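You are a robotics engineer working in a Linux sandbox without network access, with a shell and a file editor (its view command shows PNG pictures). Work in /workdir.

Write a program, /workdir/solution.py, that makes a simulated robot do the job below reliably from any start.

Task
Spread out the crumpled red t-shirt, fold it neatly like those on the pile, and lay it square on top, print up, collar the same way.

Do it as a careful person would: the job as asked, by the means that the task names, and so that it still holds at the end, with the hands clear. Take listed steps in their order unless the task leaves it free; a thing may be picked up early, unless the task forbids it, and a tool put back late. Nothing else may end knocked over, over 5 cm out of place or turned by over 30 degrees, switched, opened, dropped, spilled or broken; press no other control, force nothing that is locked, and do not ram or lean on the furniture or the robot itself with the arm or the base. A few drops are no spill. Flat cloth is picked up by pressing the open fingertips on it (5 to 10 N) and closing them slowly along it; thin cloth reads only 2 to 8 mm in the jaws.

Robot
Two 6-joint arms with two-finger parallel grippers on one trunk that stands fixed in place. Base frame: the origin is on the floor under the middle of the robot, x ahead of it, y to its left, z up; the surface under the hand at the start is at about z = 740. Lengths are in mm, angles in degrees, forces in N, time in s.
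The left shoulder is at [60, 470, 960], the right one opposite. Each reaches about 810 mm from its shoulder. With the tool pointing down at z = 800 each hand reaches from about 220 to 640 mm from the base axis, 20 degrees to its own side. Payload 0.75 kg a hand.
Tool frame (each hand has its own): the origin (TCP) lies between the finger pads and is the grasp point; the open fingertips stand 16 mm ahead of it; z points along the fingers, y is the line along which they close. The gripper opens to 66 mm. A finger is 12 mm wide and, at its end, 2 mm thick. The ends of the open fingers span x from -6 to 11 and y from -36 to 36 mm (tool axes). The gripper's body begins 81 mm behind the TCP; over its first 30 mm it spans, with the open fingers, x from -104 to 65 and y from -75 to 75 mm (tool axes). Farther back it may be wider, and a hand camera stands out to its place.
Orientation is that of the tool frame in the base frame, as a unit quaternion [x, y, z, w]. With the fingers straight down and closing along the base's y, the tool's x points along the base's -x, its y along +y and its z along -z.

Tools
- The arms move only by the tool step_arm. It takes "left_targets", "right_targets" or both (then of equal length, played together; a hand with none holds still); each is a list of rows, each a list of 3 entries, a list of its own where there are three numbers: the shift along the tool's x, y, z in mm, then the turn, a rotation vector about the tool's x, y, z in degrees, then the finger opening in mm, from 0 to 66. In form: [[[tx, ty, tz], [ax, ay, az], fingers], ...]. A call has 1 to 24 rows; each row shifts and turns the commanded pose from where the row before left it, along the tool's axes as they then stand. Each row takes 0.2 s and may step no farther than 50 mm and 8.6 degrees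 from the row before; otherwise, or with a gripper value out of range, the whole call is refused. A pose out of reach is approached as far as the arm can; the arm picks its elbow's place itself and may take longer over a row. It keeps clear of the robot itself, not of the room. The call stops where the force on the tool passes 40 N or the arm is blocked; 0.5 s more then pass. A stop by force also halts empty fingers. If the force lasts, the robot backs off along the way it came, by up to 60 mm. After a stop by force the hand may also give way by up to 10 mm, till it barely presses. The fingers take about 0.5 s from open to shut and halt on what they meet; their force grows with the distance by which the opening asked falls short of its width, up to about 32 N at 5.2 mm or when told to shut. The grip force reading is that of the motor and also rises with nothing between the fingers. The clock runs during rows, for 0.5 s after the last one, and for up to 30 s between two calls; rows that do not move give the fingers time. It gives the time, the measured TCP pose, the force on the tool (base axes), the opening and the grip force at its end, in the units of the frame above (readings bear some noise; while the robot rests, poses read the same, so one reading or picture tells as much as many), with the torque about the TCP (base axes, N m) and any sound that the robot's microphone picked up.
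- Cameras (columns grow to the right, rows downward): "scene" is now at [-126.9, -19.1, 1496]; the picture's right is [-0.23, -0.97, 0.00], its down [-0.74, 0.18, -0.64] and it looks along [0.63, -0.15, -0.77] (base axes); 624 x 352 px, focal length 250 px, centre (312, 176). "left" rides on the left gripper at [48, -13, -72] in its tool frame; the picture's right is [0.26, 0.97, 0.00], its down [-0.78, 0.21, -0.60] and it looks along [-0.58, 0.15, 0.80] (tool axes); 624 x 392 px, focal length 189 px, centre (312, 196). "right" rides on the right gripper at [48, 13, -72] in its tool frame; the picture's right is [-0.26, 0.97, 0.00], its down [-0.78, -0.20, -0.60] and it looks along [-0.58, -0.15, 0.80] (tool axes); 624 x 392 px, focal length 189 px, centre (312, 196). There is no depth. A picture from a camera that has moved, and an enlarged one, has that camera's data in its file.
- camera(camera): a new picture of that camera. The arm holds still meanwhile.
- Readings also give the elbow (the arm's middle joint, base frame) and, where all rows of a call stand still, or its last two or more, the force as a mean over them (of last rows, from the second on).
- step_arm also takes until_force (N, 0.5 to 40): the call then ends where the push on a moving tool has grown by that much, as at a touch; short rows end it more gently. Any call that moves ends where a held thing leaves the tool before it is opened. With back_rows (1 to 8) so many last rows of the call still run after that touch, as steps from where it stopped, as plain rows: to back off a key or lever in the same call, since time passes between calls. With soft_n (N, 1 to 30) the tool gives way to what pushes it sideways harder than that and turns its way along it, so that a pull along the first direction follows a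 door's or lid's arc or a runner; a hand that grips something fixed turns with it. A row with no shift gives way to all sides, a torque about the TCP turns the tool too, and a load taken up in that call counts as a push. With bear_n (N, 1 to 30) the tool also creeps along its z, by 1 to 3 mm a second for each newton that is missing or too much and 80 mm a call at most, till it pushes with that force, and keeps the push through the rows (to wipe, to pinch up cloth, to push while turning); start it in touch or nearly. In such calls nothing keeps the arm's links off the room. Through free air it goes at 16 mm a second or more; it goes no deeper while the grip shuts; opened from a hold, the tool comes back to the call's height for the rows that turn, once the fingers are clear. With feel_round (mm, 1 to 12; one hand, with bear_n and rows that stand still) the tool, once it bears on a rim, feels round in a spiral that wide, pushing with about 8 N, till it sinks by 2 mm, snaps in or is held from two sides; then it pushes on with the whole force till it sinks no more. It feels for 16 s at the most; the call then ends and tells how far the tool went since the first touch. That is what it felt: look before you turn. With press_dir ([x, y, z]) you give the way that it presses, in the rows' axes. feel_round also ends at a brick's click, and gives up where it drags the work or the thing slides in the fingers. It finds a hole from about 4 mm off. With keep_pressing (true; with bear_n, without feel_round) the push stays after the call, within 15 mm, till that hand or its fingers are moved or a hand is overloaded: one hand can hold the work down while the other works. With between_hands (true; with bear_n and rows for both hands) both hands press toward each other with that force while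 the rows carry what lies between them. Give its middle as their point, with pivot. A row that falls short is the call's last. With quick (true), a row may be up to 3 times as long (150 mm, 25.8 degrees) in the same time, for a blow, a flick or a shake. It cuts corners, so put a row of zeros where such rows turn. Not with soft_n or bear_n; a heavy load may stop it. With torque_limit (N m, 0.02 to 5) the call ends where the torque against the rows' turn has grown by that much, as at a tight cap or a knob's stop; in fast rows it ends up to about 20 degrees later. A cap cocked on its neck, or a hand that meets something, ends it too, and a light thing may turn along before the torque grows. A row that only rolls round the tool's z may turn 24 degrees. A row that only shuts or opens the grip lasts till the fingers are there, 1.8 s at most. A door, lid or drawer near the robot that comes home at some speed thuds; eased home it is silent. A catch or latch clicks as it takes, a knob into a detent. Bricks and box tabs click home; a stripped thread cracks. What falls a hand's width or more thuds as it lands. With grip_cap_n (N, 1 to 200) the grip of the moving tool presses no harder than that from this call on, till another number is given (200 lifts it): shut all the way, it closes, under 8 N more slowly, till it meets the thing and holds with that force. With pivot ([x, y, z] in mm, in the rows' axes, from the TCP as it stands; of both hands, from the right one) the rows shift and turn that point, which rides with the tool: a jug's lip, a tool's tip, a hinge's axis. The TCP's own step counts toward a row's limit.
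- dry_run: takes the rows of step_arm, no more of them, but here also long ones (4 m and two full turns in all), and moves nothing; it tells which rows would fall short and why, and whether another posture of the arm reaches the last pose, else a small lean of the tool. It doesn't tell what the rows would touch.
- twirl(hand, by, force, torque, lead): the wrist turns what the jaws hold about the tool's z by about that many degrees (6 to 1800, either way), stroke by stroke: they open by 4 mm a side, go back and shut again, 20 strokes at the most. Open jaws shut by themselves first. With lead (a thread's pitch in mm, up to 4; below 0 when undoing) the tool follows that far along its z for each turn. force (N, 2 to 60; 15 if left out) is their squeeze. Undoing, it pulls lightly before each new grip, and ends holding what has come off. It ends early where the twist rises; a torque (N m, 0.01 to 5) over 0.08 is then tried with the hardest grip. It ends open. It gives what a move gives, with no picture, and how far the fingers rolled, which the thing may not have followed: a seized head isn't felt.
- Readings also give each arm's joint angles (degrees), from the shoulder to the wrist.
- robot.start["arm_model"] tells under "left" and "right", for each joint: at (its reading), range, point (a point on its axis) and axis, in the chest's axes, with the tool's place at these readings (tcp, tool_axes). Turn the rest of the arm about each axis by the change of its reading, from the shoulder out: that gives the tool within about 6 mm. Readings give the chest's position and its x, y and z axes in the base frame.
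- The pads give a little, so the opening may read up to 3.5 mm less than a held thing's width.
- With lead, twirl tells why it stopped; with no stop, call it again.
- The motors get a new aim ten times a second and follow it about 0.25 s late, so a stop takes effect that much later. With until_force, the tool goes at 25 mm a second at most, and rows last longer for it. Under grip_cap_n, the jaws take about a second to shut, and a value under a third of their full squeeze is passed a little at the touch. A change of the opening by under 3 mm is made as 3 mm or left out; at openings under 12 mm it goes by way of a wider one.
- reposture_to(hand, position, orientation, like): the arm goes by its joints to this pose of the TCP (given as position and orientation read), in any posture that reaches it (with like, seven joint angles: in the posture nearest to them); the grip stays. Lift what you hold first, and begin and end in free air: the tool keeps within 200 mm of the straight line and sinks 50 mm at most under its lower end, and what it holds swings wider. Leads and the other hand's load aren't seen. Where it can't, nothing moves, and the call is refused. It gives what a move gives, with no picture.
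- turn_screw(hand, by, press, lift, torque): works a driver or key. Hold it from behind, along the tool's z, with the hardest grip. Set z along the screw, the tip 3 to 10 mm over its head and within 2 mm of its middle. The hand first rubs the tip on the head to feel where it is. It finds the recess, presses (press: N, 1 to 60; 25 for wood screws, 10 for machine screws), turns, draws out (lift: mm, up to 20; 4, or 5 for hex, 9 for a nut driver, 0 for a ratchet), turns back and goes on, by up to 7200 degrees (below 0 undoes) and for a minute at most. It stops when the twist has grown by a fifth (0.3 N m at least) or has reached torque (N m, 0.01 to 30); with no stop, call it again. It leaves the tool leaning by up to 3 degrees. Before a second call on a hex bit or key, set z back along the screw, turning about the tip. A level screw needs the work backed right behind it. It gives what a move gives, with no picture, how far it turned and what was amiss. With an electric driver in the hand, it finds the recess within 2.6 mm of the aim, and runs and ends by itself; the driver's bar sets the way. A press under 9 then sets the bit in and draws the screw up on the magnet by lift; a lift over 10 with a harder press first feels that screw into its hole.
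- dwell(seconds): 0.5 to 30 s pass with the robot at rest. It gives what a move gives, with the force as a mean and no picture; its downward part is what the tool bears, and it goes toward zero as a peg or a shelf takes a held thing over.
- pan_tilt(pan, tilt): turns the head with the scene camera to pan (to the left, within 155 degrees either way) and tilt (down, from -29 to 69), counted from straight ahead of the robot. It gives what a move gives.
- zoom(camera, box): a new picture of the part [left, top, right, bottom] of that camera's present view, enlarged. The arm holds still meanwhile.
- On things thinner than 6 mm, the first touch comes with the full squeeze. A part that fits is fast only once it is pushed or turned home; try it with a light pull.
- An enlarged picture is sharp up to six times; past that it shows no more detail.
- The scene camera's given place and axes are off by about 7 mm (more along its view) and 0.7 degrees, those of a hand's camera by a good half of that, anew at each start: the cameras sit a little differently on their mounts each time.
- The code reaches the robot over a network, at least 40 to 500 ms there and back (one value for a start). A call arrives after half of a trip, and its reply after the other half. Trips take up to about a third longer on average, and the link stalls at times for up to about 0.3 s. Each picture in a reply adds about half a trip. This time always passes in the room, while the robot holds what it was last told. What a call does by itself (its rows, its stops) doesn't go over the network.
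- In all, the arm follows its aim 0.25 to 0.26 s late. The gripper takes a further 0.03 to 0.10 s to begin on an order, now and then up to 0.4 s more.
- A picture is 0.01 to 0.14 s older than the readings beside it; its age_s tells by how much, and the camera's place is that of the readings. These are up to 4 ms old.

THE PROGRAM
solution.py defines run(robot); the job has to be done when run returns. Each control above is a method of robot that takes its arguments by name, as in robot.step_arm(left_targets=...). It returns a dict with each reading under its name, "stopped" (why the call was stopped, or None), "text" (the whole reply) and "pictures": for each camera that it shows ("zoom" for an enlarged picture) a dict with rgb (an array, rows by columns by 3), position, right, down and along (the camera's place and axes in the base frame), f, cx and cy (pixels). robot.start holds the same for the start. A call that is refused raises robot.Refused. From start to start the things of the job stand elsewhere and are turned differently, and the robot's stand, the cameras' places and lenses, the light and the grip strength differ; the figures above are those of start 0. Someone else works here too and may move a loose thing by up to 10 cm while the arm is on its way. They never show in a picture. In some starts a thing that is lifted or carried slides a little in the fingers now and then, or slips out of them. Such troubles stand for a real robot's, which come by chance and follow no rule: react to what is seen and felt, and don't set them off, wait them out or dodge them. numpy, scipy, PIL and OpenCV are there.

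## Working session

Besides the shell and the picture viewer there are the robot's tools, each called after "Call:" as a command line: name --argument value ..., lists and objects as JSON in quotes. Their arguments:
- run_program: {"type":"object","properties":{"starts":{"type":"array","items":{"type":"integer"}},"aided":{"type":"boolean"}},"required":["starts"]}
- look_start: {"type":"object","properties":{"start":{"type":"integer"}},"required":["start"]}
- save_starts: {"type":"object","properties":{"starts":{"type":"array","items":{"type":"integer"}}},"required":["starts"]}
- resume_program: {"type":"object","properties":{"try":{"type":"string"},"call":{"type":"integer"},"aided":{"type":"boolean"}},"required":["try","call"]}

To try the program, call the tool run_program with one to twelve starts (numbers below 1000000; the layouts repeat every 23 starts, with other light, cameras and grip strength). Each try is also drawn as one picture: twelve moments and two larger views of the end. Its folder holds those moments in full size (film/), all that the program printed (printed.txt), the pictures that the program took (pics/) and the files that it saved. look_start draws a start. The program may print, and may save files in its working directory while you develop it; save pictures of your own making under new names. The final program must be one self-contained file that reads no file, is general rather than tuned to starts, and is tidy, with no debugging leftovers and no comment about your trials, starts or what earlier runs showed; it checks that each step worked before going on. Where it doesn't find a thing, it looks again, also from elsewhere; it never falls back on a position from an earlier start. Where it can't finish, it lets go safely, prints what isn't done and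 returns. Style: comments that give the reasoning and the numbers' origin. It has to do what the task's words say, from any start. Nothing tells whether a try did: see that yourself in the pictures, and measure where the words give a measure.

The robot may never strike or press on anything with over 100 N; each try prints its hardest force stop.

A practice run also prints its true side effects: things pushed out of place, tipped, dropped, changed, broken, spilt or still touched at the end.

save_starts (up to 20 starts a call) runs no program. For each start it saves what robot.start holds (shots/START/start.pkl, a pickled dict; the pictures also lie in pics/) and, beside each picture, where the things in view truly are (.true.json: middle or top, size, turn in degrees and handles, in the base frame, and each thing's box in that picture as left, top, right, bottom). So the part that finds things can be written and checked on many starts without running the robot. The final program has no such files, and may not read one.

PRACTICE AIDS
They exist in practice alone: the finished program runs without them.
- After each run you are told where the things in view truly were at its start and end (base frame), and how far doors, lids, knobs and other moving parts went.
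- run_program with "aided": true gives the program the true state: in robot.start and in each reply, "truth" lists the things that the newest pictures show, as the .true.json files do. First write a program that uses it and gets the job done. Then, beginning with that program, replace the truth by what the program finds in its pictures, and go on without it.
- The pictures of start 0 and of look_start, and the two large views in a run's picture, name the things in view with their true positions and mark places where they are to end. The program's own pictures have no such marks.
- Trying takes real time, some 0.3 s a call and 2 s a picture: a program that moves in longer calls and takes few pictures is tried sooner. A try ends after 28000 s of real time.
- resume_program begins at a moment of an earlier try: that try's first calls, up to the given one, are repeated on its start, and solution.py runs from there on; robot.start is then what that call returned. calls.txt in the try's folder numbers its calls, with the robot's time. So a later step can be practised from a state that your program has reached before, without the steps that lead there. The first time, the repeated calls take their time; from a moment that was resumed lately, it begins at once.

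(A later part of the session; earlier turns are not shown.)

```bash
cd /workdir; cat src/b_vision.py
```

```text
# ---------------------------------------------------------------- pictures

CELL = 2.                            # mm to a pixel of a plan view
CORNER = np.array([190., -560])      # base x, y of a plan view's first pixel
PLAN = CORNER + CELL * np.moveaxis(np.indices((300, 540)), 0, -1)   # base x, y of every pixel


class Picture:
    """A picture with its camera; fix turns the camera's axes by what calibration has found."""

    def __init__(self, data, fix=Rot.identity()):
        self.rgb = np.ascontiguousarray(data['rgb'])
        self.place = vec(data['position'])
        self.axes = fix.apply([data['right'], data['down'], data['along']])
        self.focal, self.centre = data['f'], vec(data['cx'], data['cy'])

    def project(self, points):
        seen = (np.asarray(points, float) - self.place) @ self.axes.T
        return self.centre + self.focal * seen[..., :2] / seen[..., 2:]

    def ray(self, pixel):
        return unit(vec((pixel - self.centre) / self.focal, 1) @ self.axes)

    def sample(self, points):
        """The colours seen at a grid of points; black outside the picture."""
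        pixels = (self.project(points) - 0.5).astype(np.float32)
        return cv2.remap(self.rgb, pixels[..., 0], pixels[..., 1], cv2.INTER_LINEAR)

    def plan(self, height):
        """The picture as seen from straight above, true for what lies at this height."""
        return self.sample(np.dstack([PLAN, np.full(PLAN.shape[:2], height)]))


def channels(rgb):
    return np.moveaxis(cv2.GaussianBlur(rgb.astype(np.float32), (0, 0), 0.7), -1, 0)


def is_red(rgb):
    """In any light the shirt's green lies a tenth of the way from its blue to its red, the wood's half way."""
    red, green, blue = channels(rgb)
    return (green < np.minimum(0.76 * red, red - 18)) & (green - blue < 0.29 * (red - blue))


def is_green(rgb):
    red, green, blue = channels(rgb)
    return (green > 25) & (green > 1.05 * red) & (green > 1.12 * blue)


def disc(radius):
    return cv2.getStructuringElement(cv2.MORPH_ELLIPSE, (2 * radius + 1,) * 2)


def opened(mask, radius):
    return cv2.morphologyEx(mask.astype(np.uint8), cv2.MORPH_OPEN, disc(radius)) > 0


def closed(mask, radius):
    return cv2.morphologyEx(mask.astype(np.uint8), cv2.MORPH_CLOSE, disc(radius)) > 0


def largest(mask):
    labels, count = ndimage.label(mask)
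    return labels == 1 + np.argmax(np.bincount(labels.ravel())[1:]) if count else mask


def area(mask):
    return mask.sum() * CELL ** 2


def at_points(plan, points):
    """A plan view's values at base x, y."""
    index = (np.asarray(points, float) - CORNER) / CELL
    return ndimage.map_coordinates(plan, np.moveaxis(np.atleast_2d(index), -1, 0), float, order=1, mode='nearest')


def outline(mask):
    """The outer boundary of a plan mask, in base x, y."""
    contours, _ = cv2.findContours(mask.astype(np.uint8), cv2.RETR_EXTERNAL, cv2.CHAIN_APPROX_NONE)
    return CORNER + CELL * max(contours, key=len)[:, 0, ::-1]


def shirt_in(rgb):
    """Masks of the shirt and of its green print; green that lies mostly outside the red's hull is something else."""
    labels, _ = ndimage.label(opened(is_red(rgb), 1))
    sizes = np.bincount(labels.ravel(), labels.ravel() > 0)
    red = (sizes > max(0.08 * sizes.max(), 0))[labels]       # an arm may cut the shirt in two
    printed, hull = np.zeros_like(red), np.zeros(red.shape, np.uint8)
    if red.any():
        cv2.fillConvexPoly(hull, cv2.convexHull(np.argwhere(red)[:, ::-1]), 1)
    labels, _ = ndimage.label(closed(is_green(rgb), 3) & ~red)
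    for label in np.flatnonzero(np.bincount(labels.ravel())[1:] > 12) + 1:
        if hull[labels == label].mean() > 0.7:
            printed |= labels == label
    return ndimage.binary_fill_holes(closed(red | printed, 2)), printed


class Frame:
    """A place and heading on the table: v runs along the heading, u to the left of it."""

    def __init__(self, origin, heading):
        self.origin, self.heading = vec(origin), wrap(heading)
        self.axes = np.array([direction(heading + 90), direction(heading)])

    def place(self, u, v):
        return self.origin + np.stack(np.broadcast_arrays(u, v), -1) @ self.axes

    def local(self, points):
        return (points - self.origin) @ self.axes.T

    def carried(self, before, after):
        """This frame as it would stand if it rode on another one that moves."""
        return Frame(after.place(*before.local(self.origin)), self.heading + after.heading - before.heading)


# ---------------------------------------------------------------- the shirt

# Points of the flat shirt's outline, measured in plan views: u from the middle line, v from the hem.
HEM, SLEEVE_TIP, SEAM = vec(155, 0), vec(255, 320), vec(148, 390)
FLAT_AREA = 146000.


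class Sight:
    """The shirt as one picture shows it on the table."""

    def __init__(self, picture, height=TABLE + 4):
        self.picture, self.height = picture, height
        plan = picture.plan(height)
        self.mask, self.printed = shirt_in(plan)
        self.cut_off = (ndimage.binary_dilation(self.mask, iterations=2) & ~plan.any(2)).any()
        inside = self.mask.astype(np.uint8)
        self.depth = CELL * (cv2.distanceTransform(inside, cv2.DIST_L2, 5)
                             - cv2.distanceTransform(1 - inside, cv2.DIST_L2, 5) + 0.5 - inside)

    def lies_beside(self, before):
        """Whether cloth shows well outside the outline of an earlier sight."""
        return area(opened(self.mask & (before.depth < -14), 3)) > 900

    def edge(self, start, way):
        """The last point with cloth on a ray of up to 300 mm; its start if there is none."""
        points = start + np.arange(300)[:, None] * way
        return points[np.flatnonzero(vec(1, at_points(self.depth, points[1:])) > 0).max()]

    def sides(self, frame, vs):
        """The outline's left and right points, each as the median of those at these distances along a frame."""
        return np.array([np.median([self.edge(frame.place(0, v), sign * frame.axes[0]) for v in vs], 0) for sign in (1, -1)])

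    def inward(self, point):
        """The way from a point toward the cloth around it."""
        around = PLAN[self.mask & (np.linalg.norm(PLAN - point, axis=2) < 30 + max(at_points(self.depth, point)[0], 0))]
        return unit(around.mean(0) - point + 1e-6) if len(around) else vec(0, 0)

    def corners(self):
        """The outline, and how blunt it is at each point: the share of cloth in circles of 12 to 50 mm about it."""
        # The print's pale dots would cut notches into an edge that runs through it.
        edge, cloth = outline(self.mask), cv2.dilate(self.printed.astype(np.float32), disc(10)) + self.mask
        return edge, np.mean([at_points(cv2.filter2D(cloth, -1, disc(r) / disc(r).sum()), edge) for r in (6, 10, 16, 25)], 0)

    def within(self, point, depth):
        """The nearest point that lies so deep inside the outline."""
        deep = PLAN[self.depth >= min(depth, self.depth.max())]
        return deep[np.argmin(np.linalg.norm(deep - point, axis=1))]

    def locate(self, shape, rough):
        """The frame near a rough one in which a piece of outline fits best, or None; points over 8 mm off count as hidden."""
        shifts = np.mgrid[-45:46:3, -45:46:3].reshape(2, -1).T
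        fits = []
        for turn in np.arange(-21, 21.1, 1.5):
            points = Frame(rough.origin, rough.heading + turn).place(*shape.T)
            misfit = np.minimum(abs(at_points(self.depth, points + shifts[:, None])), 8).mean(1)
            fits.append((misfit.min(), Frame(rough.origin + shifts[misfit.argmin()], rough.heading + turn)))
        misfit, frame = min(fits, key=lambda each: each[0])
        LOG('misfit', round(misfit, 1))  #DEV
        return frame if misfit < 6 else None

    def walk(self, point, distances):
        """The points so far on along the outline: anticlockwise, or clockwise for negative distances."""
        edge = ndimage.gaussian_filter1d(outline(self.mask), 1.2, axis=0, mode='wrap')
        if cv2.contourArea(edge.astype(np.float32), oriented=True) < 0:
            edge = edge[::-1]
        edge = np.roll(edge, -np.argmin(np.linalg.norm(edge - point, axis=1)), 0)
        gone = vec(0, np.cumsum(np.linalg.norm(np.diff(edge, axis=0), axis=1)))
        return np.stack([np.interp(distances, gone, each, period=gone[-1] + CELL) for each in edge.T], -1)

    def find_body(self):
        """Of a shirt with its hem away from the robot, the frame that runs from there midway between its sides."""
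        cloth = PLAN[self.mask]
        line = Frame(cloth.mean(0) + [230, 0], 180)
        for _ in range(2):
            low, high = (self.sides(line, vs).mean(0) for vs in ((60, 80, 100), (160, 180, 200)))
            line = Frame(self.edge(high, unit(low - high + [1e-6, 0])), bearing(high - low))
        return line

    def find_neck(self):
        """The neckband's left and right end on such a shirt: two spikes, 98 to 116 apart, near the middle line's end."""
        body = self.find_body()
        along = np.arange(-200, 201, 2)
        edge = self.walk(self.edge(body.place(0, 250), body.axes[1]), along)

        def turn(reach):
            heading = bearing((np.roll(edge, -reach, 0) - edge).T)
            return wrap(heading - np.roll(heading, reach))

        # A spike turns sharply within 10 mm, and unlike a corner has turned back again within 32.
        spike = np.minimum(turn(5) - 0.6 * np.maximum(turn(16), 0), 40)
        pairs = np.array([(first, first + apart) for apart in range(49, 59) for first in range(16, len(edge) - 16 - apart)])
        merit = spike[pairs].min(1) + 0.3 * spike[pairs].max(1) - 0.12 * abs(along[pairs].mean(1))
        return edge[pairs[merit.argmax()]]

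    def find_seams(self):
        """For each hand, where a sleeve's seam meets the shoulder's edge; None if the shoulders do not show.

        Cloth bends but does not stretch, so a seam lies a known way along the outline: 100 from the neckband's end.
        """
        if area(self.mask) > 0.8 * FLAT_AREA:
            return {hand: self.walk(end, -100 * SIDE[hand]) for hand, end in zip(HANDS, self.find_neck())}
        # From a sleeve's tip that trails they lie 128 and up to 430 on; only that edge runs so far without a corner.
        edge, found = outline(self.mask), []
        for hand in HANDS:
            tip = edge[np.argmax(edge @ [-1, 0.7 * SIDE[hand]])]
            cuff, cut, near, neck, end, *beyond = self.walk(tip, SIDE[hand] * vec(-40, 40, 128, 200, 400, range(430, 330, -5)))
            sharp, straight, reach = np.linalg.norm([cuff - cut, neck - tip, end - tip], axis=1)
            LOG('chain', hand, round(sharp), round(straight), round(reach))  #DEV
            if sharp < 68 and straight > 186 and reach > 342:
                # Ridges take up some of that way, but the other sleeve points straight away from the robot.
                far = next((point for point in beyond if point[0] < edge[:, 0].max() - 118), beyond[-1])
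                found.append((reach, {hand: near, OTHER[hand]: far}))
        return max(found, key=lambda each: each[0])[1] if found else None


# ---------------------------------------------------------------- folded shirts

PILE_TOP = TABLE + 62                # three folded shirts of about 21 mm
PILE_SIZE = vec(175, 215)            # of its top face, across and along; the rounded edges add 7 all round
NEAT_SIZE = PILE_SIZE + 14
SEEN_SIZE = NEAT_SIZE - [0, 14]      # up to the middle of the collar, where fit_box puts the far side
CORNERS = NEAT_SIZE / 2 * [[1, 1], [1, -1], [-1, -1], [-1, 1]]


def fit_box(mask, rough, straight=2):
    """Frame and size of the rectangle that a folded shirt fills, with a heading near a rough one.

    The heading is taken from so many of its sides, in the order right, left, near.
    """
    edge = outline(mask)

    def sides(heading):
        """Per side, the offsets of the outline's points along its middle part."""
        local = Frame(edge.mean(0), heading).local(edge)
        part = 2 * (local - local.min(0)) / np.ptp(local, axis=0) - 1
        return [local[(abs(part[:, 1 - axis]) < 0.75) & (sign * part[:, axis] > 0.55), axis] for axis in (0, 1) for sign in (-1, 1)]

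    def roughness(heading):
        return sum(abs(side - np.median(side)).mean() if len(side) else np.inf for side in sides(heading)[:straight])

    heading = min(rough + np.arange(-15, 15.1, 0.5), key=roughness)
    right, left, near, far = (np.median(side) if len(side) else 0 for side in sides(heading))
    low, high = vec(right, near), vec(left, far)
    return Frame(Frame(edge.mean(0), heading).place(*(low + high) / 2), heading), high - low


def sticks_out(mask, frame, size):
    """How far a mask passes the right, left and near side of a rectangle; at the far side stands the collar."""
    u, v = frame.local(outline(mask)).T
    return max(abs(u).max() - size[0] / 2, -v.min() - size[1] / 2)


def find_pile(picture):
    """The frame at the middle of the pile's top shirt, heading for its collar; None if it is not in full view."""
    plan = picture.plan(PILE_TOP - 8)     # the outline seen is that of the rounded edge, a little under the top
    top = largest(opened(ndimage.binary_fill_holes(closed(largest(opened(is_green(plan), 2)), 1)), 6))
    if not 0.75 < area(top) / PILE_SIZE.prod() < 1.25:
        return None
    extent, angle = cv2.minAreaRect(outline(top).astype(np.float32))[1:]
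    pile, size = fit_box(top, angle + (90 if extent[1] > extent[0] else 0))
    if abs(size - PILE_SIZE).max() > 22:
        return None
    # The print's pale dots and bow lie toward the fold, away from the collar.
    red = channels(plan)[0]
    pale = top & (red > 1.6 * np.median(red[top])) & (ndimage.distance_transform_edt(top) > 6)
    if pale.any() and pile.local(PLAN[pale])[:, 1].mean() > 0:
        return Frame(pile.origin, pile.heading + 180)
    return pile


# ---------------------------------------------------------------- the robot and the table in pictures

def find_fingertip(picture, empty, tip, rot):
    """The pixel of a shut gripper's tip, given the same view without it; None if it is not near where it is read."""
    expected = picture.project(tip)
    along = unit(expected - picture.project(tip - rot.apply([0, 0, 30])))
    now, before = channels(picture.rgb), channels(empty.rgb)
    # The black fingers leave under half of the light that the table or the shirt gave; their shadow leaves more.
    nearby = np.hypot(*(np.indices(now.shape[1:]) - expected[::-1, None, None])) < 40
    finger = largest(nearby & (now[0] < 0.5 * before[0]))
    pixels = np.argwhere(finger)[:, ::-1] + 0.5
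    if len(pixels) < 60:
        return None
    ahead = pixels @ along
    found = pixels[ahead > ahead.max() - 1.5].mean(0)
    return found if np.linalg.norm(found - expected) < 32 else None


def find_near_edge(sight):
    """The least x at which the table is seen: it ends there, or the robot's grey plate hides the rest."""
    red, _, blue = channels(sight.picture.plan(TABLE))
    free = (abs(PLAN[0, :, 1] - 60) < 230) & (sight.depth[:70].max(0) < -20)
    warmth = np.median((red - blue)[:70, free], axis=1)
    return PLAN[np.flatnonzero(vec(0, warmth) < 0.55 * np.median(warmth[50:])).max(), 0, 0]
```

```bash
cd /workdir; sed -n 1,390p src/c_job.py
```

```text
# ---------------------------------------------------------------- looking and handling

WORK_BOX = [200, -270, TABLE], [740, 380, TABLE + 20]
PILE_BOX = [190, -560, TABLE], [640, -110, PILE_TOP + 30]
WHOLE_BOX = [190, -560, TABLE], [790, 520, PILE_TOP]


class Worker:
    """The robot's eye and hands, and what it can do with cloth."""

    def __init__(self, robot):
        self.robot, self.arms = robot, Arms(robot)
        self.fix = Rot.identity()
        self.view = None

    def turn_head(self, pan=0, tilt=45):
        self.robot.pan_tilt(pan=pan, tilt=tilt)
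        self.view = Picture(self.robot.camera(camera='scene')['pictures']['scene'])

    def zoom(self, low, high):
        """An enlarged picture of the box between two corners."""
        pixels = self.view.project(np.array(np.meshgrid(*zip(low, high))).reshape(3, -1).T)
        size = vec(self.view.rgb.shape[1::-1])
        box = vec(np.clip(pixels.min(0), 0, size - 20), np.clip(pixels.max(0), 20, size))
        return Picture(self.robot.zoom(camera='scene', box=box.astype(int).tolist())['pictures']['zoom'], self.fix)

    def search(self, what, find, box):
        """What find makes of a picture of the box; failing that, of the whole table with the head turned about."""
        found = find(self.zoom(*box))
        if found is None:
            for pan, tilt in ((0, 45), (-25, 52), (25, 52), (0, 62)):
                self.turn_head(pan, tilt)
                found = find(self.zoom(*WHOLE_BOX))
                if found is not None:
                    break
            self.turn_head()
        if found is None:
            raise Setback('%s is not in sight' % what)
        return found

    def find_shirt(self, height=TABLE + 4, box=WORK_BOX):
        def find(picture):
            sight = Sight(picture, height)
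            return sight if area(sight.mask) > 0.1 * FLAT_AREA and not sight.cut_off else None

        return self.search('the red shirt', find, box)

    def glance(self, height=TABLE + 4, box=WORK_BOX):
        """As much of the shirt as shows past the hands."""
        sight = Sight(self.zoom(*box), height)
        if not sight.mask.any():
            raise Setback('the red shirt is hidden')
        return sight

    def calibrate(self):
        """Make the scene camera and the hands agree, by showing it the shut fingertips from the side."""
        arms = self.arms
        box = [250, -230, TABLE], [640, 230, TABLE + 100]
        empty = self.zoom(*box)
        shown = []
        for x in (310, 560, 400, 480):
            arms.move(*({hand: Goal(vec(x, 80 * SIDE[hand], z), attitude(-80 * SIDE[hand], 42), 0) for hand in HANDS}
                        for z in (870, 835)))
            picture = self.zoom(*box)
            for hand in HANDS:
                pixel = find_fingertip(picture, empty, arms.tip(hand), arms.rot(hand))
                if pixel is not None:
                    shown.append((hand, arms.tip(hand) - picture.place, picture.ray(pixel)))
            if all(sum(whose == hand for whose, _, _ in shown) >= 2 for hand in HANDS):
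                break
        if {whose for whose, _, _ in shown} == set(HANDS):
            # What the hands have in common is the camera's error; their own errors change with the posture.
            self.fix = Rot.align_vectors([sum(unit(read) for _, read, _ in shown)], [sum(ray for _, _, ray in shown)])[0]
        LOG('calibrated', len(shown), self.fix.as_rotvec(degrees=True).round(2))  #DEV
        self.step_aside()

    def step_aside(self, *hands):
        """Up and apart first: hands that lean toward each other would meet if they were set upright there."""
        tips = {hand: self.arms.asked[hand].tip for hand in hands or HANDS}
        self.arms.move({hand: Goal(tip + [0, 0, np.clip(830 - tip[2], 0, 90)]) for hand, tip in tips.items()},
                       {hand: Goal(vec(tip[0], tip[1] + 60 * SIDE[hand], max(tip[2], 890))) for hand, tip in tips.items()},
                       {hand: self.arms.aside(hand) for hand in tips})

    def pinch(self, goals, sight, gap=36, thick=3, inward=0, least=0.45):
        """Pinch the cloth at each hand's goal; a hand that gets less than least tries again, wider and further in."""
        arms = self.arms
        if any(goal is None for goal in goals.values()):
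            raise Spoilt('a hand does not reach the place to pinch')
        for attempt in range(3):
            arms.move({hand: Goal(goal.tip + [0, 0, 100], goal.rot, gap) for hand, goal in goals.items()},
                      {hand: Goal(goal.tip + [0, 0, 45 + (gap > 60) * 15]) for hand, goal in goals.items()})
            if attempt == 0 and self.glance(sight.height).lies_beside(sight):
                raise Setback('the shirt has been moved')
            self.press_and_shut(goals, gap, thick, inward)
            goals = {hand: goal._replace(tip=goal.tip + vec(9 * sight.inward(goal.tip[:2]), 0))
                     for hand, goal in goals.items() if arms.gap(hand) < (0.45 if attempt else least)}
            if not goals:
                return
            gap = min(gap + 8, 66)
            arms.move({hand: Goal(gap=gap) for hand in goals})
        raise Setback('the fingers get no hold of the cloth')

    def press_and_shut(self, goals, gap, thick, inward):
        """Press the open fingertips with about 7 N on cloth so thick and shut them, moving inward by so much meanwhile."""
        arms = self.arms
        # Of jaws that lean sideways one finger touches first, and the hand has to sink by as much while they shut.
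        sink = {hand: abs(goal.rot.apply([0, gap / 2, 0])[2]) for hand, goal in goals.items()}
        # The joints' lag stays as it is while the hands go on sinking, and their friction reads as 3 to 5 N from below.
        friction = {hand: max(arms.upward_force(hand), 3) for hand in goals}
        give = {hand: arms.give(hand) for hand in goals}

        def press(*ways):
            with suppress(Setback):      # at full reach their friction may pass for 40 N; the fingers are on the cloth then
                arms.move(*ways, step=25)

        press({hand: Goal(goal.tip - arms.lag(hand) + [0, 0, sink[hand] + thick - 3 * give[hand]]) for hand, goal in goals.items()})
        for _ in range(6):
            push = {hand: arms.upward_force(hand) - friction[hand] for hand in goals}
            deeper = {hand: arms.asked[hand].tip - [0, 0, np.clip((7 - push[hand]) * give[hand] + 2 * (push[hand] < 2), -8, 12)]
                      for hand in goals}
            if min(push.values()) > 2.5:
                break
            press({hand: Goal(tip) for hand, tip in deeper.items()})
        shut = {hand: Goal(gap=0) for hand in goals}
        press({hand: Goal(tip) for hand, tip in deeper.items()},
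              {hand: Goal(tip - [0, inward * SIDE[hand], sink[hand] + 1], gap=0) for hand, tip in deeper.items()}, shut)
        for _ in range(2):       # the jaws begin late at times, and creep through a thick bunch
            if not all(arms.has_shut(hand) and arms.asked[hand].gap == 0 for hand in goals):
                press(shut)

    def carry(self, *ways, step=45):
        self.arms.move(*ways, step=step)
        for hand in ways[-1]:
            if not self.arms.holds(hand):
                raise Setback('the cloth has slipped from the %s hand' % hand)

    def steer(self, *ways, step=35):
        """Carry through the ways one by one, each time allowing for the lag that the one before ended with."""
        for way in ways:
            self.carry({hand: goal._replace(tip=goal.tip - np.clip(self.arms.lag(hand), -25, 25)) for hand, goal in way.items()},
                       step=step)

    def turn_over(self, hand, begin, end, rise, drop):
        """Carry a pinch from one point to another along an arc that rises by so much and ends drop above the table."""
        angles = np.linspace(0, np.pi, 7)[1:]
        self.carry(*({hand: Goal(vec(begin + part * (end - begin), TABLE + height), self.arms.asked[hand].rot)}
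                     for part, height in zip((1 - np.cos(angles)) / 2, rise * np.sin(angles) + drop * angles / np.pi)), step=35)

    def let_go(self, *hands):
        self.arms.move({hand: Goal(gap=30) for hand in hands})
        self.step_aside(*hands)

    def wipe_off(self, wipes, gap=24, rise=0):
        """Let go on the move: the cloth's end stands upright in the jaws, and the trailing finger lays it flat."""
        tips = {hand: self.arms.asked[hand].tip for hand in wipes}
        try:
            self.arms.move(*({hand: Goal(tips[hand] + vec(part * wipes[hand], part * rise + up), gap=gap) for hand in wipes}
                             for part, up in ((0.05, 0), (0.2, 0), (0.55, 0), (1, 0), (1.1, 40))))
        except Setback:          # a wipe that the other arm cuts short does no harm
            self.arms.move({hand: Goal(gap=gap) for hand in wipes})
        self.step_aside(*wipes)


def pair(x, y, z, span, square=False):
    """Both hands abreast in the air, span apart; if square, closing along x and leaning straight ahead."""
    def goal(hand, ahead):
        tip = [ahead, y + SIDE[hand] * span / 2, z]
        return in_air(hand, tip, -90 * SIDE[hand], toward=0) if square else in_air(hand, tip)

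    reached = min(goal(hand, x).tip[0] for hand in HANDS)
    return {hand: goal(hand, reached) for hand in HANDS}


def facing(frame, span, v, z, yaw):
    """Both hands side by side over a frame that heads away from the robot, each turned by yaw toward the other."""
    return {hand: in_air(hand, vec(frame.place(SIDE[hand] * span / 2, v), z), frame.heading - yaw * SIDE[hand],
                         lean=22, toward=frame.heading - 0.8 * yaw * SIDE[hand]) for hand in HANDS}


def astride(frame, us, v, z, slack=0):
    """Both hands at their u and this v of such a frame, but nearer each other by slack, closing across it.

    Leaning apart keeps their 150 mm rails clear and the outer fingers low. Any more, the right rail would meet the pile.
    """
    return {hand: Goal(vec(frame.place(us[hand] - SIDE[hand] * slack / 2, v), z), attitude(frame.heading, lean, frame.heading + toward))
            for hand, lean, toward in ((LEFT, 35, -55), (RIGHT, 24, 66))}


# ---------------------------------------------------------------- the job

GRIP_U, GRIP_V = 146, 372            # where the shoulders are pinched: by the seams, 18 mm inside their edge
LENGTH = 415                         # from the hem to the shoulders, where these are folded
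FOLD = 86                            # the side folds' distance from the middle line; they end up some 5 mm wider
MIDDLE = 38                          # y of the work: both arms reach well there, and the pile can come near
ROOM = PILE_SIZE[0] / 2 + 12 + SLEEVE_TIP[0]     # from the pile's middle to that of a spread shirt beside it


class Job(Worker):
    def __init__(self, robot):
        super().__init__(robot)
        self.home = self.pile = None     # the pile's frame where it belongs, and where it was last seen
        self.near = self.middle = 0      # where the table begins in x, and the y along which the work is done
        self.flat = None                 # the sight of the shirt when it lay spread out
        self.line = None                 # its frame: from the middle of its hem toward the robot
        self.gathered = []               # where the fingers have left the cloth in a bunch, which only looks like a corner
        self.hem_half = None             # the outline of the packet's lower half, in the packet's frame
        self.laid = False                # whether the shirt has been put on the pile
        self.riding = None               # its frame there, as last seen
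        self.restarts = 0

    def demand(self, met, what):
        """Begin anew if the shirt is not as it should be; after two new beginnings, make the best of it."""
        LOG('demand', what, met)  #DEV
        if not met and self.restarts < 2:
            raise Spoilt(what)

    def prepare(self):
        self.turn_head()
        self.step_aside()
        self.calibrate()
        self.near = find_near_edge(self.find_shirt())
        self.home = self.look_at_pile()
        LOG('pile', self.pile.origin, self.pile.heading, 'near', self.near); dump(self)  #DEV

    # ------------------------------------------------------------ the pile

    def look_at_pile(self, pushed=False):
        before = self.pile
        if self.laid:
            packet = self.look_on_pile()[1]      # the shirt hides the pile and rides on it
            self.pile, self.riding = self.pile.carried(self.riding, packet), packet
        else:
            self.pile = self.search('the pile', find_pile, PILE_BOX)
        if before and not pushed and np.linalg.norm(self.pile.origin - before.origin) > 40:
            # Someone else has moved it, so its place has moved too.
            self.home = Frame(self.home.origin + self.pile.origin - before.origin, self.home.heading)
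        LOG('pile at', self.pile.origin.round(), round(self.pile.heading))  #DEV
        return self.pile

    def push_pile(self, across, along, heading):
        """Shift the pile so far and turn it to a heading: both open fingers push on a side of its bottom shirt."""
        arms, pile, sign = self.arms, self.pile, np.sign(across)

        def at(part, clear, z):
            frame = Frame(pile.place(part * across, part * along), pile.heading + part * wrap(heading - pile.heading))
            # On the line of the push through the pile's middle, so that it does not turn away.
            point = frame.place(-sign * (NEAT_SIZE[0] / 2 + clear), -along / abs(across) * NEAT_SIZE[0] / 2)
            point[0] = max(point[0], 280)        # clear of the robot's plate
            # Leaning keeps the gripper's body off the pile; much more, and a tip that touches the table would jam.
            return {RIGHT: Goal(vec(point, z), attitude(frame.heading + 90 * sign, 18), 66)}

        # That shirt is only 21 thick, so the tips feel for the table, and their height is kept from stretch to stretch.
        arms.move(at(0, 45, 900), at(0, 40, TABLE + 60), at(0, 26, TABLE + 22))
        arms.feel_down(RIGHT, 32)
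        z = min(arms.tip(RIGHT)[2], TABLE + 9) + 5
        LOG('touch', arms.tip(RIGHT).round(), arms.upward_force(RIGHT), arms.reading['stopped'] and arms.reading['stopped'][:18])  #DEV
        arms.move(at(0, 22, z + 4), at(0, 4, z + 4), step=16)
        for part in np.linspace(0, 1, int(abs(across) / 40) + 2)[1:]:
            LOG('pushed', arms.tip(RIGHT).round(), arms.lag(RIGHT).round(), arms.upward_force(RIGHT))  #DEV
            z += 3 * (arms.upward_force(RIGHT) > 6)
            arms.move(at(part, 0, z - np.clip(arms.lag(RIGHT)[2], -8, 0)), step=16)
        LOG('pushed', arms.tip(RIGHT).round(), arms.lag(RIGHT).round(), arms.upward_force(RIGHT))  #DEV
        arms.move(at(1, 26, z + 14), at(1, 45, z + 40), at(1, 50, 900), {RIGHT: arms.aside(RIGHT)})

    def move_pile(self, goal, slack_across, slack_along=np.inf):
        """Push the pile till it is near a frame. Pushes go across it, slanting by up to 30 degrees."""
        slant = np.tan(np.radians(30))
        for _ in range(4):
            if (abs(goal.local(self.pile.origin)) < [slack_across, slack_along]).all() and abs(wrap(goal.heading - self.pile.heading)) < 20:
                return
            across, along = self.pile.local(goal.origin)
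            if abs(along) > slack_along + slant * abs(across):       # a zigzag: out to the right, and back
                across = min(across, max((across - abs(along) / slant) / 2 - 10, -80))
            across += np.copysign(5, across)         # the fingers trail by as much
            try:
                self.push_pile(across, np.clip(along, -slant * abs(across), slant * abs(across)), goal.heading)
            except Setback:
                self.step_aside(RIGHT)
            self.look_at_pile(pushed=True)

    def bring_pile(self, y):
        """Bring the pile to this y, and toward x = 400 if it stands farther out, where the left hand barely reaches."""
        self.move_pile(Frame([min(self.pile.origin[0], 400), y], 0), 16)

    def take_off_pile(self):
        """If the shirt has come to lie on the pile, lift it straight off and put it on the table."""
        sight = self.find_shirt(PILE_TOP + 12, WHOLE_BOX)
        above = PLAN[(sight.depth > 14) & (abs(self.pile.local(PLAN)) < PILE_SIZE / 2 - 15).all(2)]
        if len(above):
            point = above[np.argmax(self.pile.local(above) @ [-1, 1])]
            self.pinch({RIGHT: Goal(vec(point, PILE_TOP), attitude(0))}, sight, thick=12)
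            self.carry({RIGHT: in_air(RIGHT, vec(self.pile.origin, PILE_TOP + 470))})
        self.laid, self.riding = False, None
        if len(above):
            self.set_down()

    def make_room(self):
        """The pile has to stand a sleeve's length to the right of where the work is done."""
        self.look_at_pile()
        if self.pile.origin[1] > MIDDLE + 14 - ROOM:
            self.bring_pile(min(self.home.origin[1], MIDDLE - ROOM))
        self.middle = max(self.pile.origin[1] + ROOM, MIDDLE)

    # ------------------------------------------------------------ spreading out

    def spread_out(self):
        """Work on the shirt till it lies flat and print down, with its collar toward the robot.

        Whatever trails when the shirt is laid down comes to lie flat, and gives the holds for the next lay.
        """
        self.take_off_pile()
        self.make_room()
        lays = 0
        for _ in range(8):
            sight = self.find_shirt()
            seams = sight.find_seams()
            LOG('spread', seams and {h: p.round() for h, p in seams.items()}, 'area', round(area(sight.mask) / FLAT_AREA, 2), 'print', area(sight.printed))  #DEV
            if seams and area(sight.printed) > 600:
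                # Print up. Taken by a sleeve with the hand from the other side, it comes out the other way round.
                tips = {hand: 1.4 * seams[OTHER[hand]] - 0.4 * seams[hand] for hand in HANDS}
                hand = min(HANDS, key=lambda each: np.linalg.norm(tips[each] - SHOULDER[each][:2]))
                self.shake_out(sight, hand, self.nearest_reached(hand, sight, tips[hand]))
                lays = 0
            elif self.lies_flat(sight, lenient=lays >= 2):
                self.flat = sight
                return
            elif seams and lays < 3 and all(self.shoulder_goals(sight, seams).values()):
                self.lay_by_shoulders(sight, seams)
                lays += 1
            else:
                self.shake_out(sight, *self.sharpest_corner(sight))
                lays = 0
        raise Setback('the shirt does not come to lie flat')

    def lies_flat(self, sight, lenient):
        """Whether the shirt lies straight in its place and shows all its length and width; notes its middle line."""
        if area(sight.mask) < 0.86 * FLAT_AREA or area(sight.printed) > 600:
            return False
        body, neck = sight.find_body(), sight.find_neck()
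        low, high = sight.sides(body, (40, 70, 100)), sight.sides(body, (160, 180, 200))
        up = unit(neck.mean(0) - low.mean(0))
        line = self.line = Frame(sight.edge(low.mean(0), -up), bearing(up))
        u, v = line.local(outline(sight.mask)).T
        # Length, width at the hem and at the chest, and the shorter sleeve.
        shown = v.max(), np.linalg.norm(low[0] - low[1]), np.linalg.norm(high[0] - high[1]), min(u.max(), -u.min())
        # Out of its place, turned, bent at the chest, and twisted at the neck.
        amiss = (line.place(0, 200)[1] - self.middle, wrap(line.heading - 180), line.local(high.mean(0))[0],
                 wrap(bearing(neck[0] - neck[1]) + 90 - line.heading))
        LOG('line', line.origin.round(), round(line.heading, 1), 'shown', np.round(shown), 'amiss', np.round(amiss, 1))  #DEV
        least, most = ((395, 280, 280, 190), (50, 13, 18, 15)) if lenient else ((400, 290, 290, 205), (40, 9, 12, 12))
        return np.all(np.greater(shown, least)) and np.all(np.abs(amiss) < most)

    def nearest_reached(self, hand, sight, point):
        """The point just inside the shirt's outline that is nearest to this one, of those that the hand reaches."""
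        edge = outline(sight.mask)
        for each in edge[np.argsort(np.linalg.norm(edge - point, axis=1))][::4]:
            inside = each + 14 * sight.inward(each)
            if on_table(hand, inside):
                return inside
        raise Setback('the shirt is out of reach')

    def sharpest_corner(self, sight):
        """A hand and the point for it to pinch: folds are round, so a sharp corner is likely the shirt's own."""
        edge, blunt = sight.corners()
        # The pile hides the table for 60 mm behind it, and the fingers need room beside it.
        free = (abs(self.pile.local(edge) - [0, 25]) > NEAT_SIZE / 2 + [35, 60]).any(1) & (edge[:, 0] > self.near)
        for spot in self.gathered:
            free &= np.linalg.norm(edge - spot, axis=1) > 80
        for hand in HANDS if edge[:, 1].mean() > -130 else HANDS[::-1]:
            for index in np.argsort(blunt + np.linalg.norm(edge - SHOULDER[hand][:2], axis=1) / 8000)[:len(edge) // 2]:
                point = edge[index] + 16 * sight.inward(edge[index])
                if free[index] and on_table(hand, point):
                    return hand, point
        raise Setback('the shirt is out of reach')

    def take_lowest_end(self, hand):
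        """Hang the shirt from this hand, lower it sideways so that its lowest end trails, and pinch that with the other.

        Gives whether it hung as long as it does from a corner.
        """
        side, other = SIDE[hand], OTHER[hand]
        x, y = max(365, self.near + 110), 10 - 85 * side
        top = TABLE + 560                # the diagonal is 520 long, so from here all hangs free
        for lowering in range(2):
            self.carry({hand: in_air(hand, self.arms.tip(hand) + [0, 0, 150])}, {hand: in_air(hand, [x, y, top])})
            # The way is shallow where the end touches down, or it would roll under.
            self.carry(*({hand: in_air(hand, [x, y + side * on, top - down])} for on, down in ((50, 25), (170, 85), (265, 190))))
            sight = self.glance()
```

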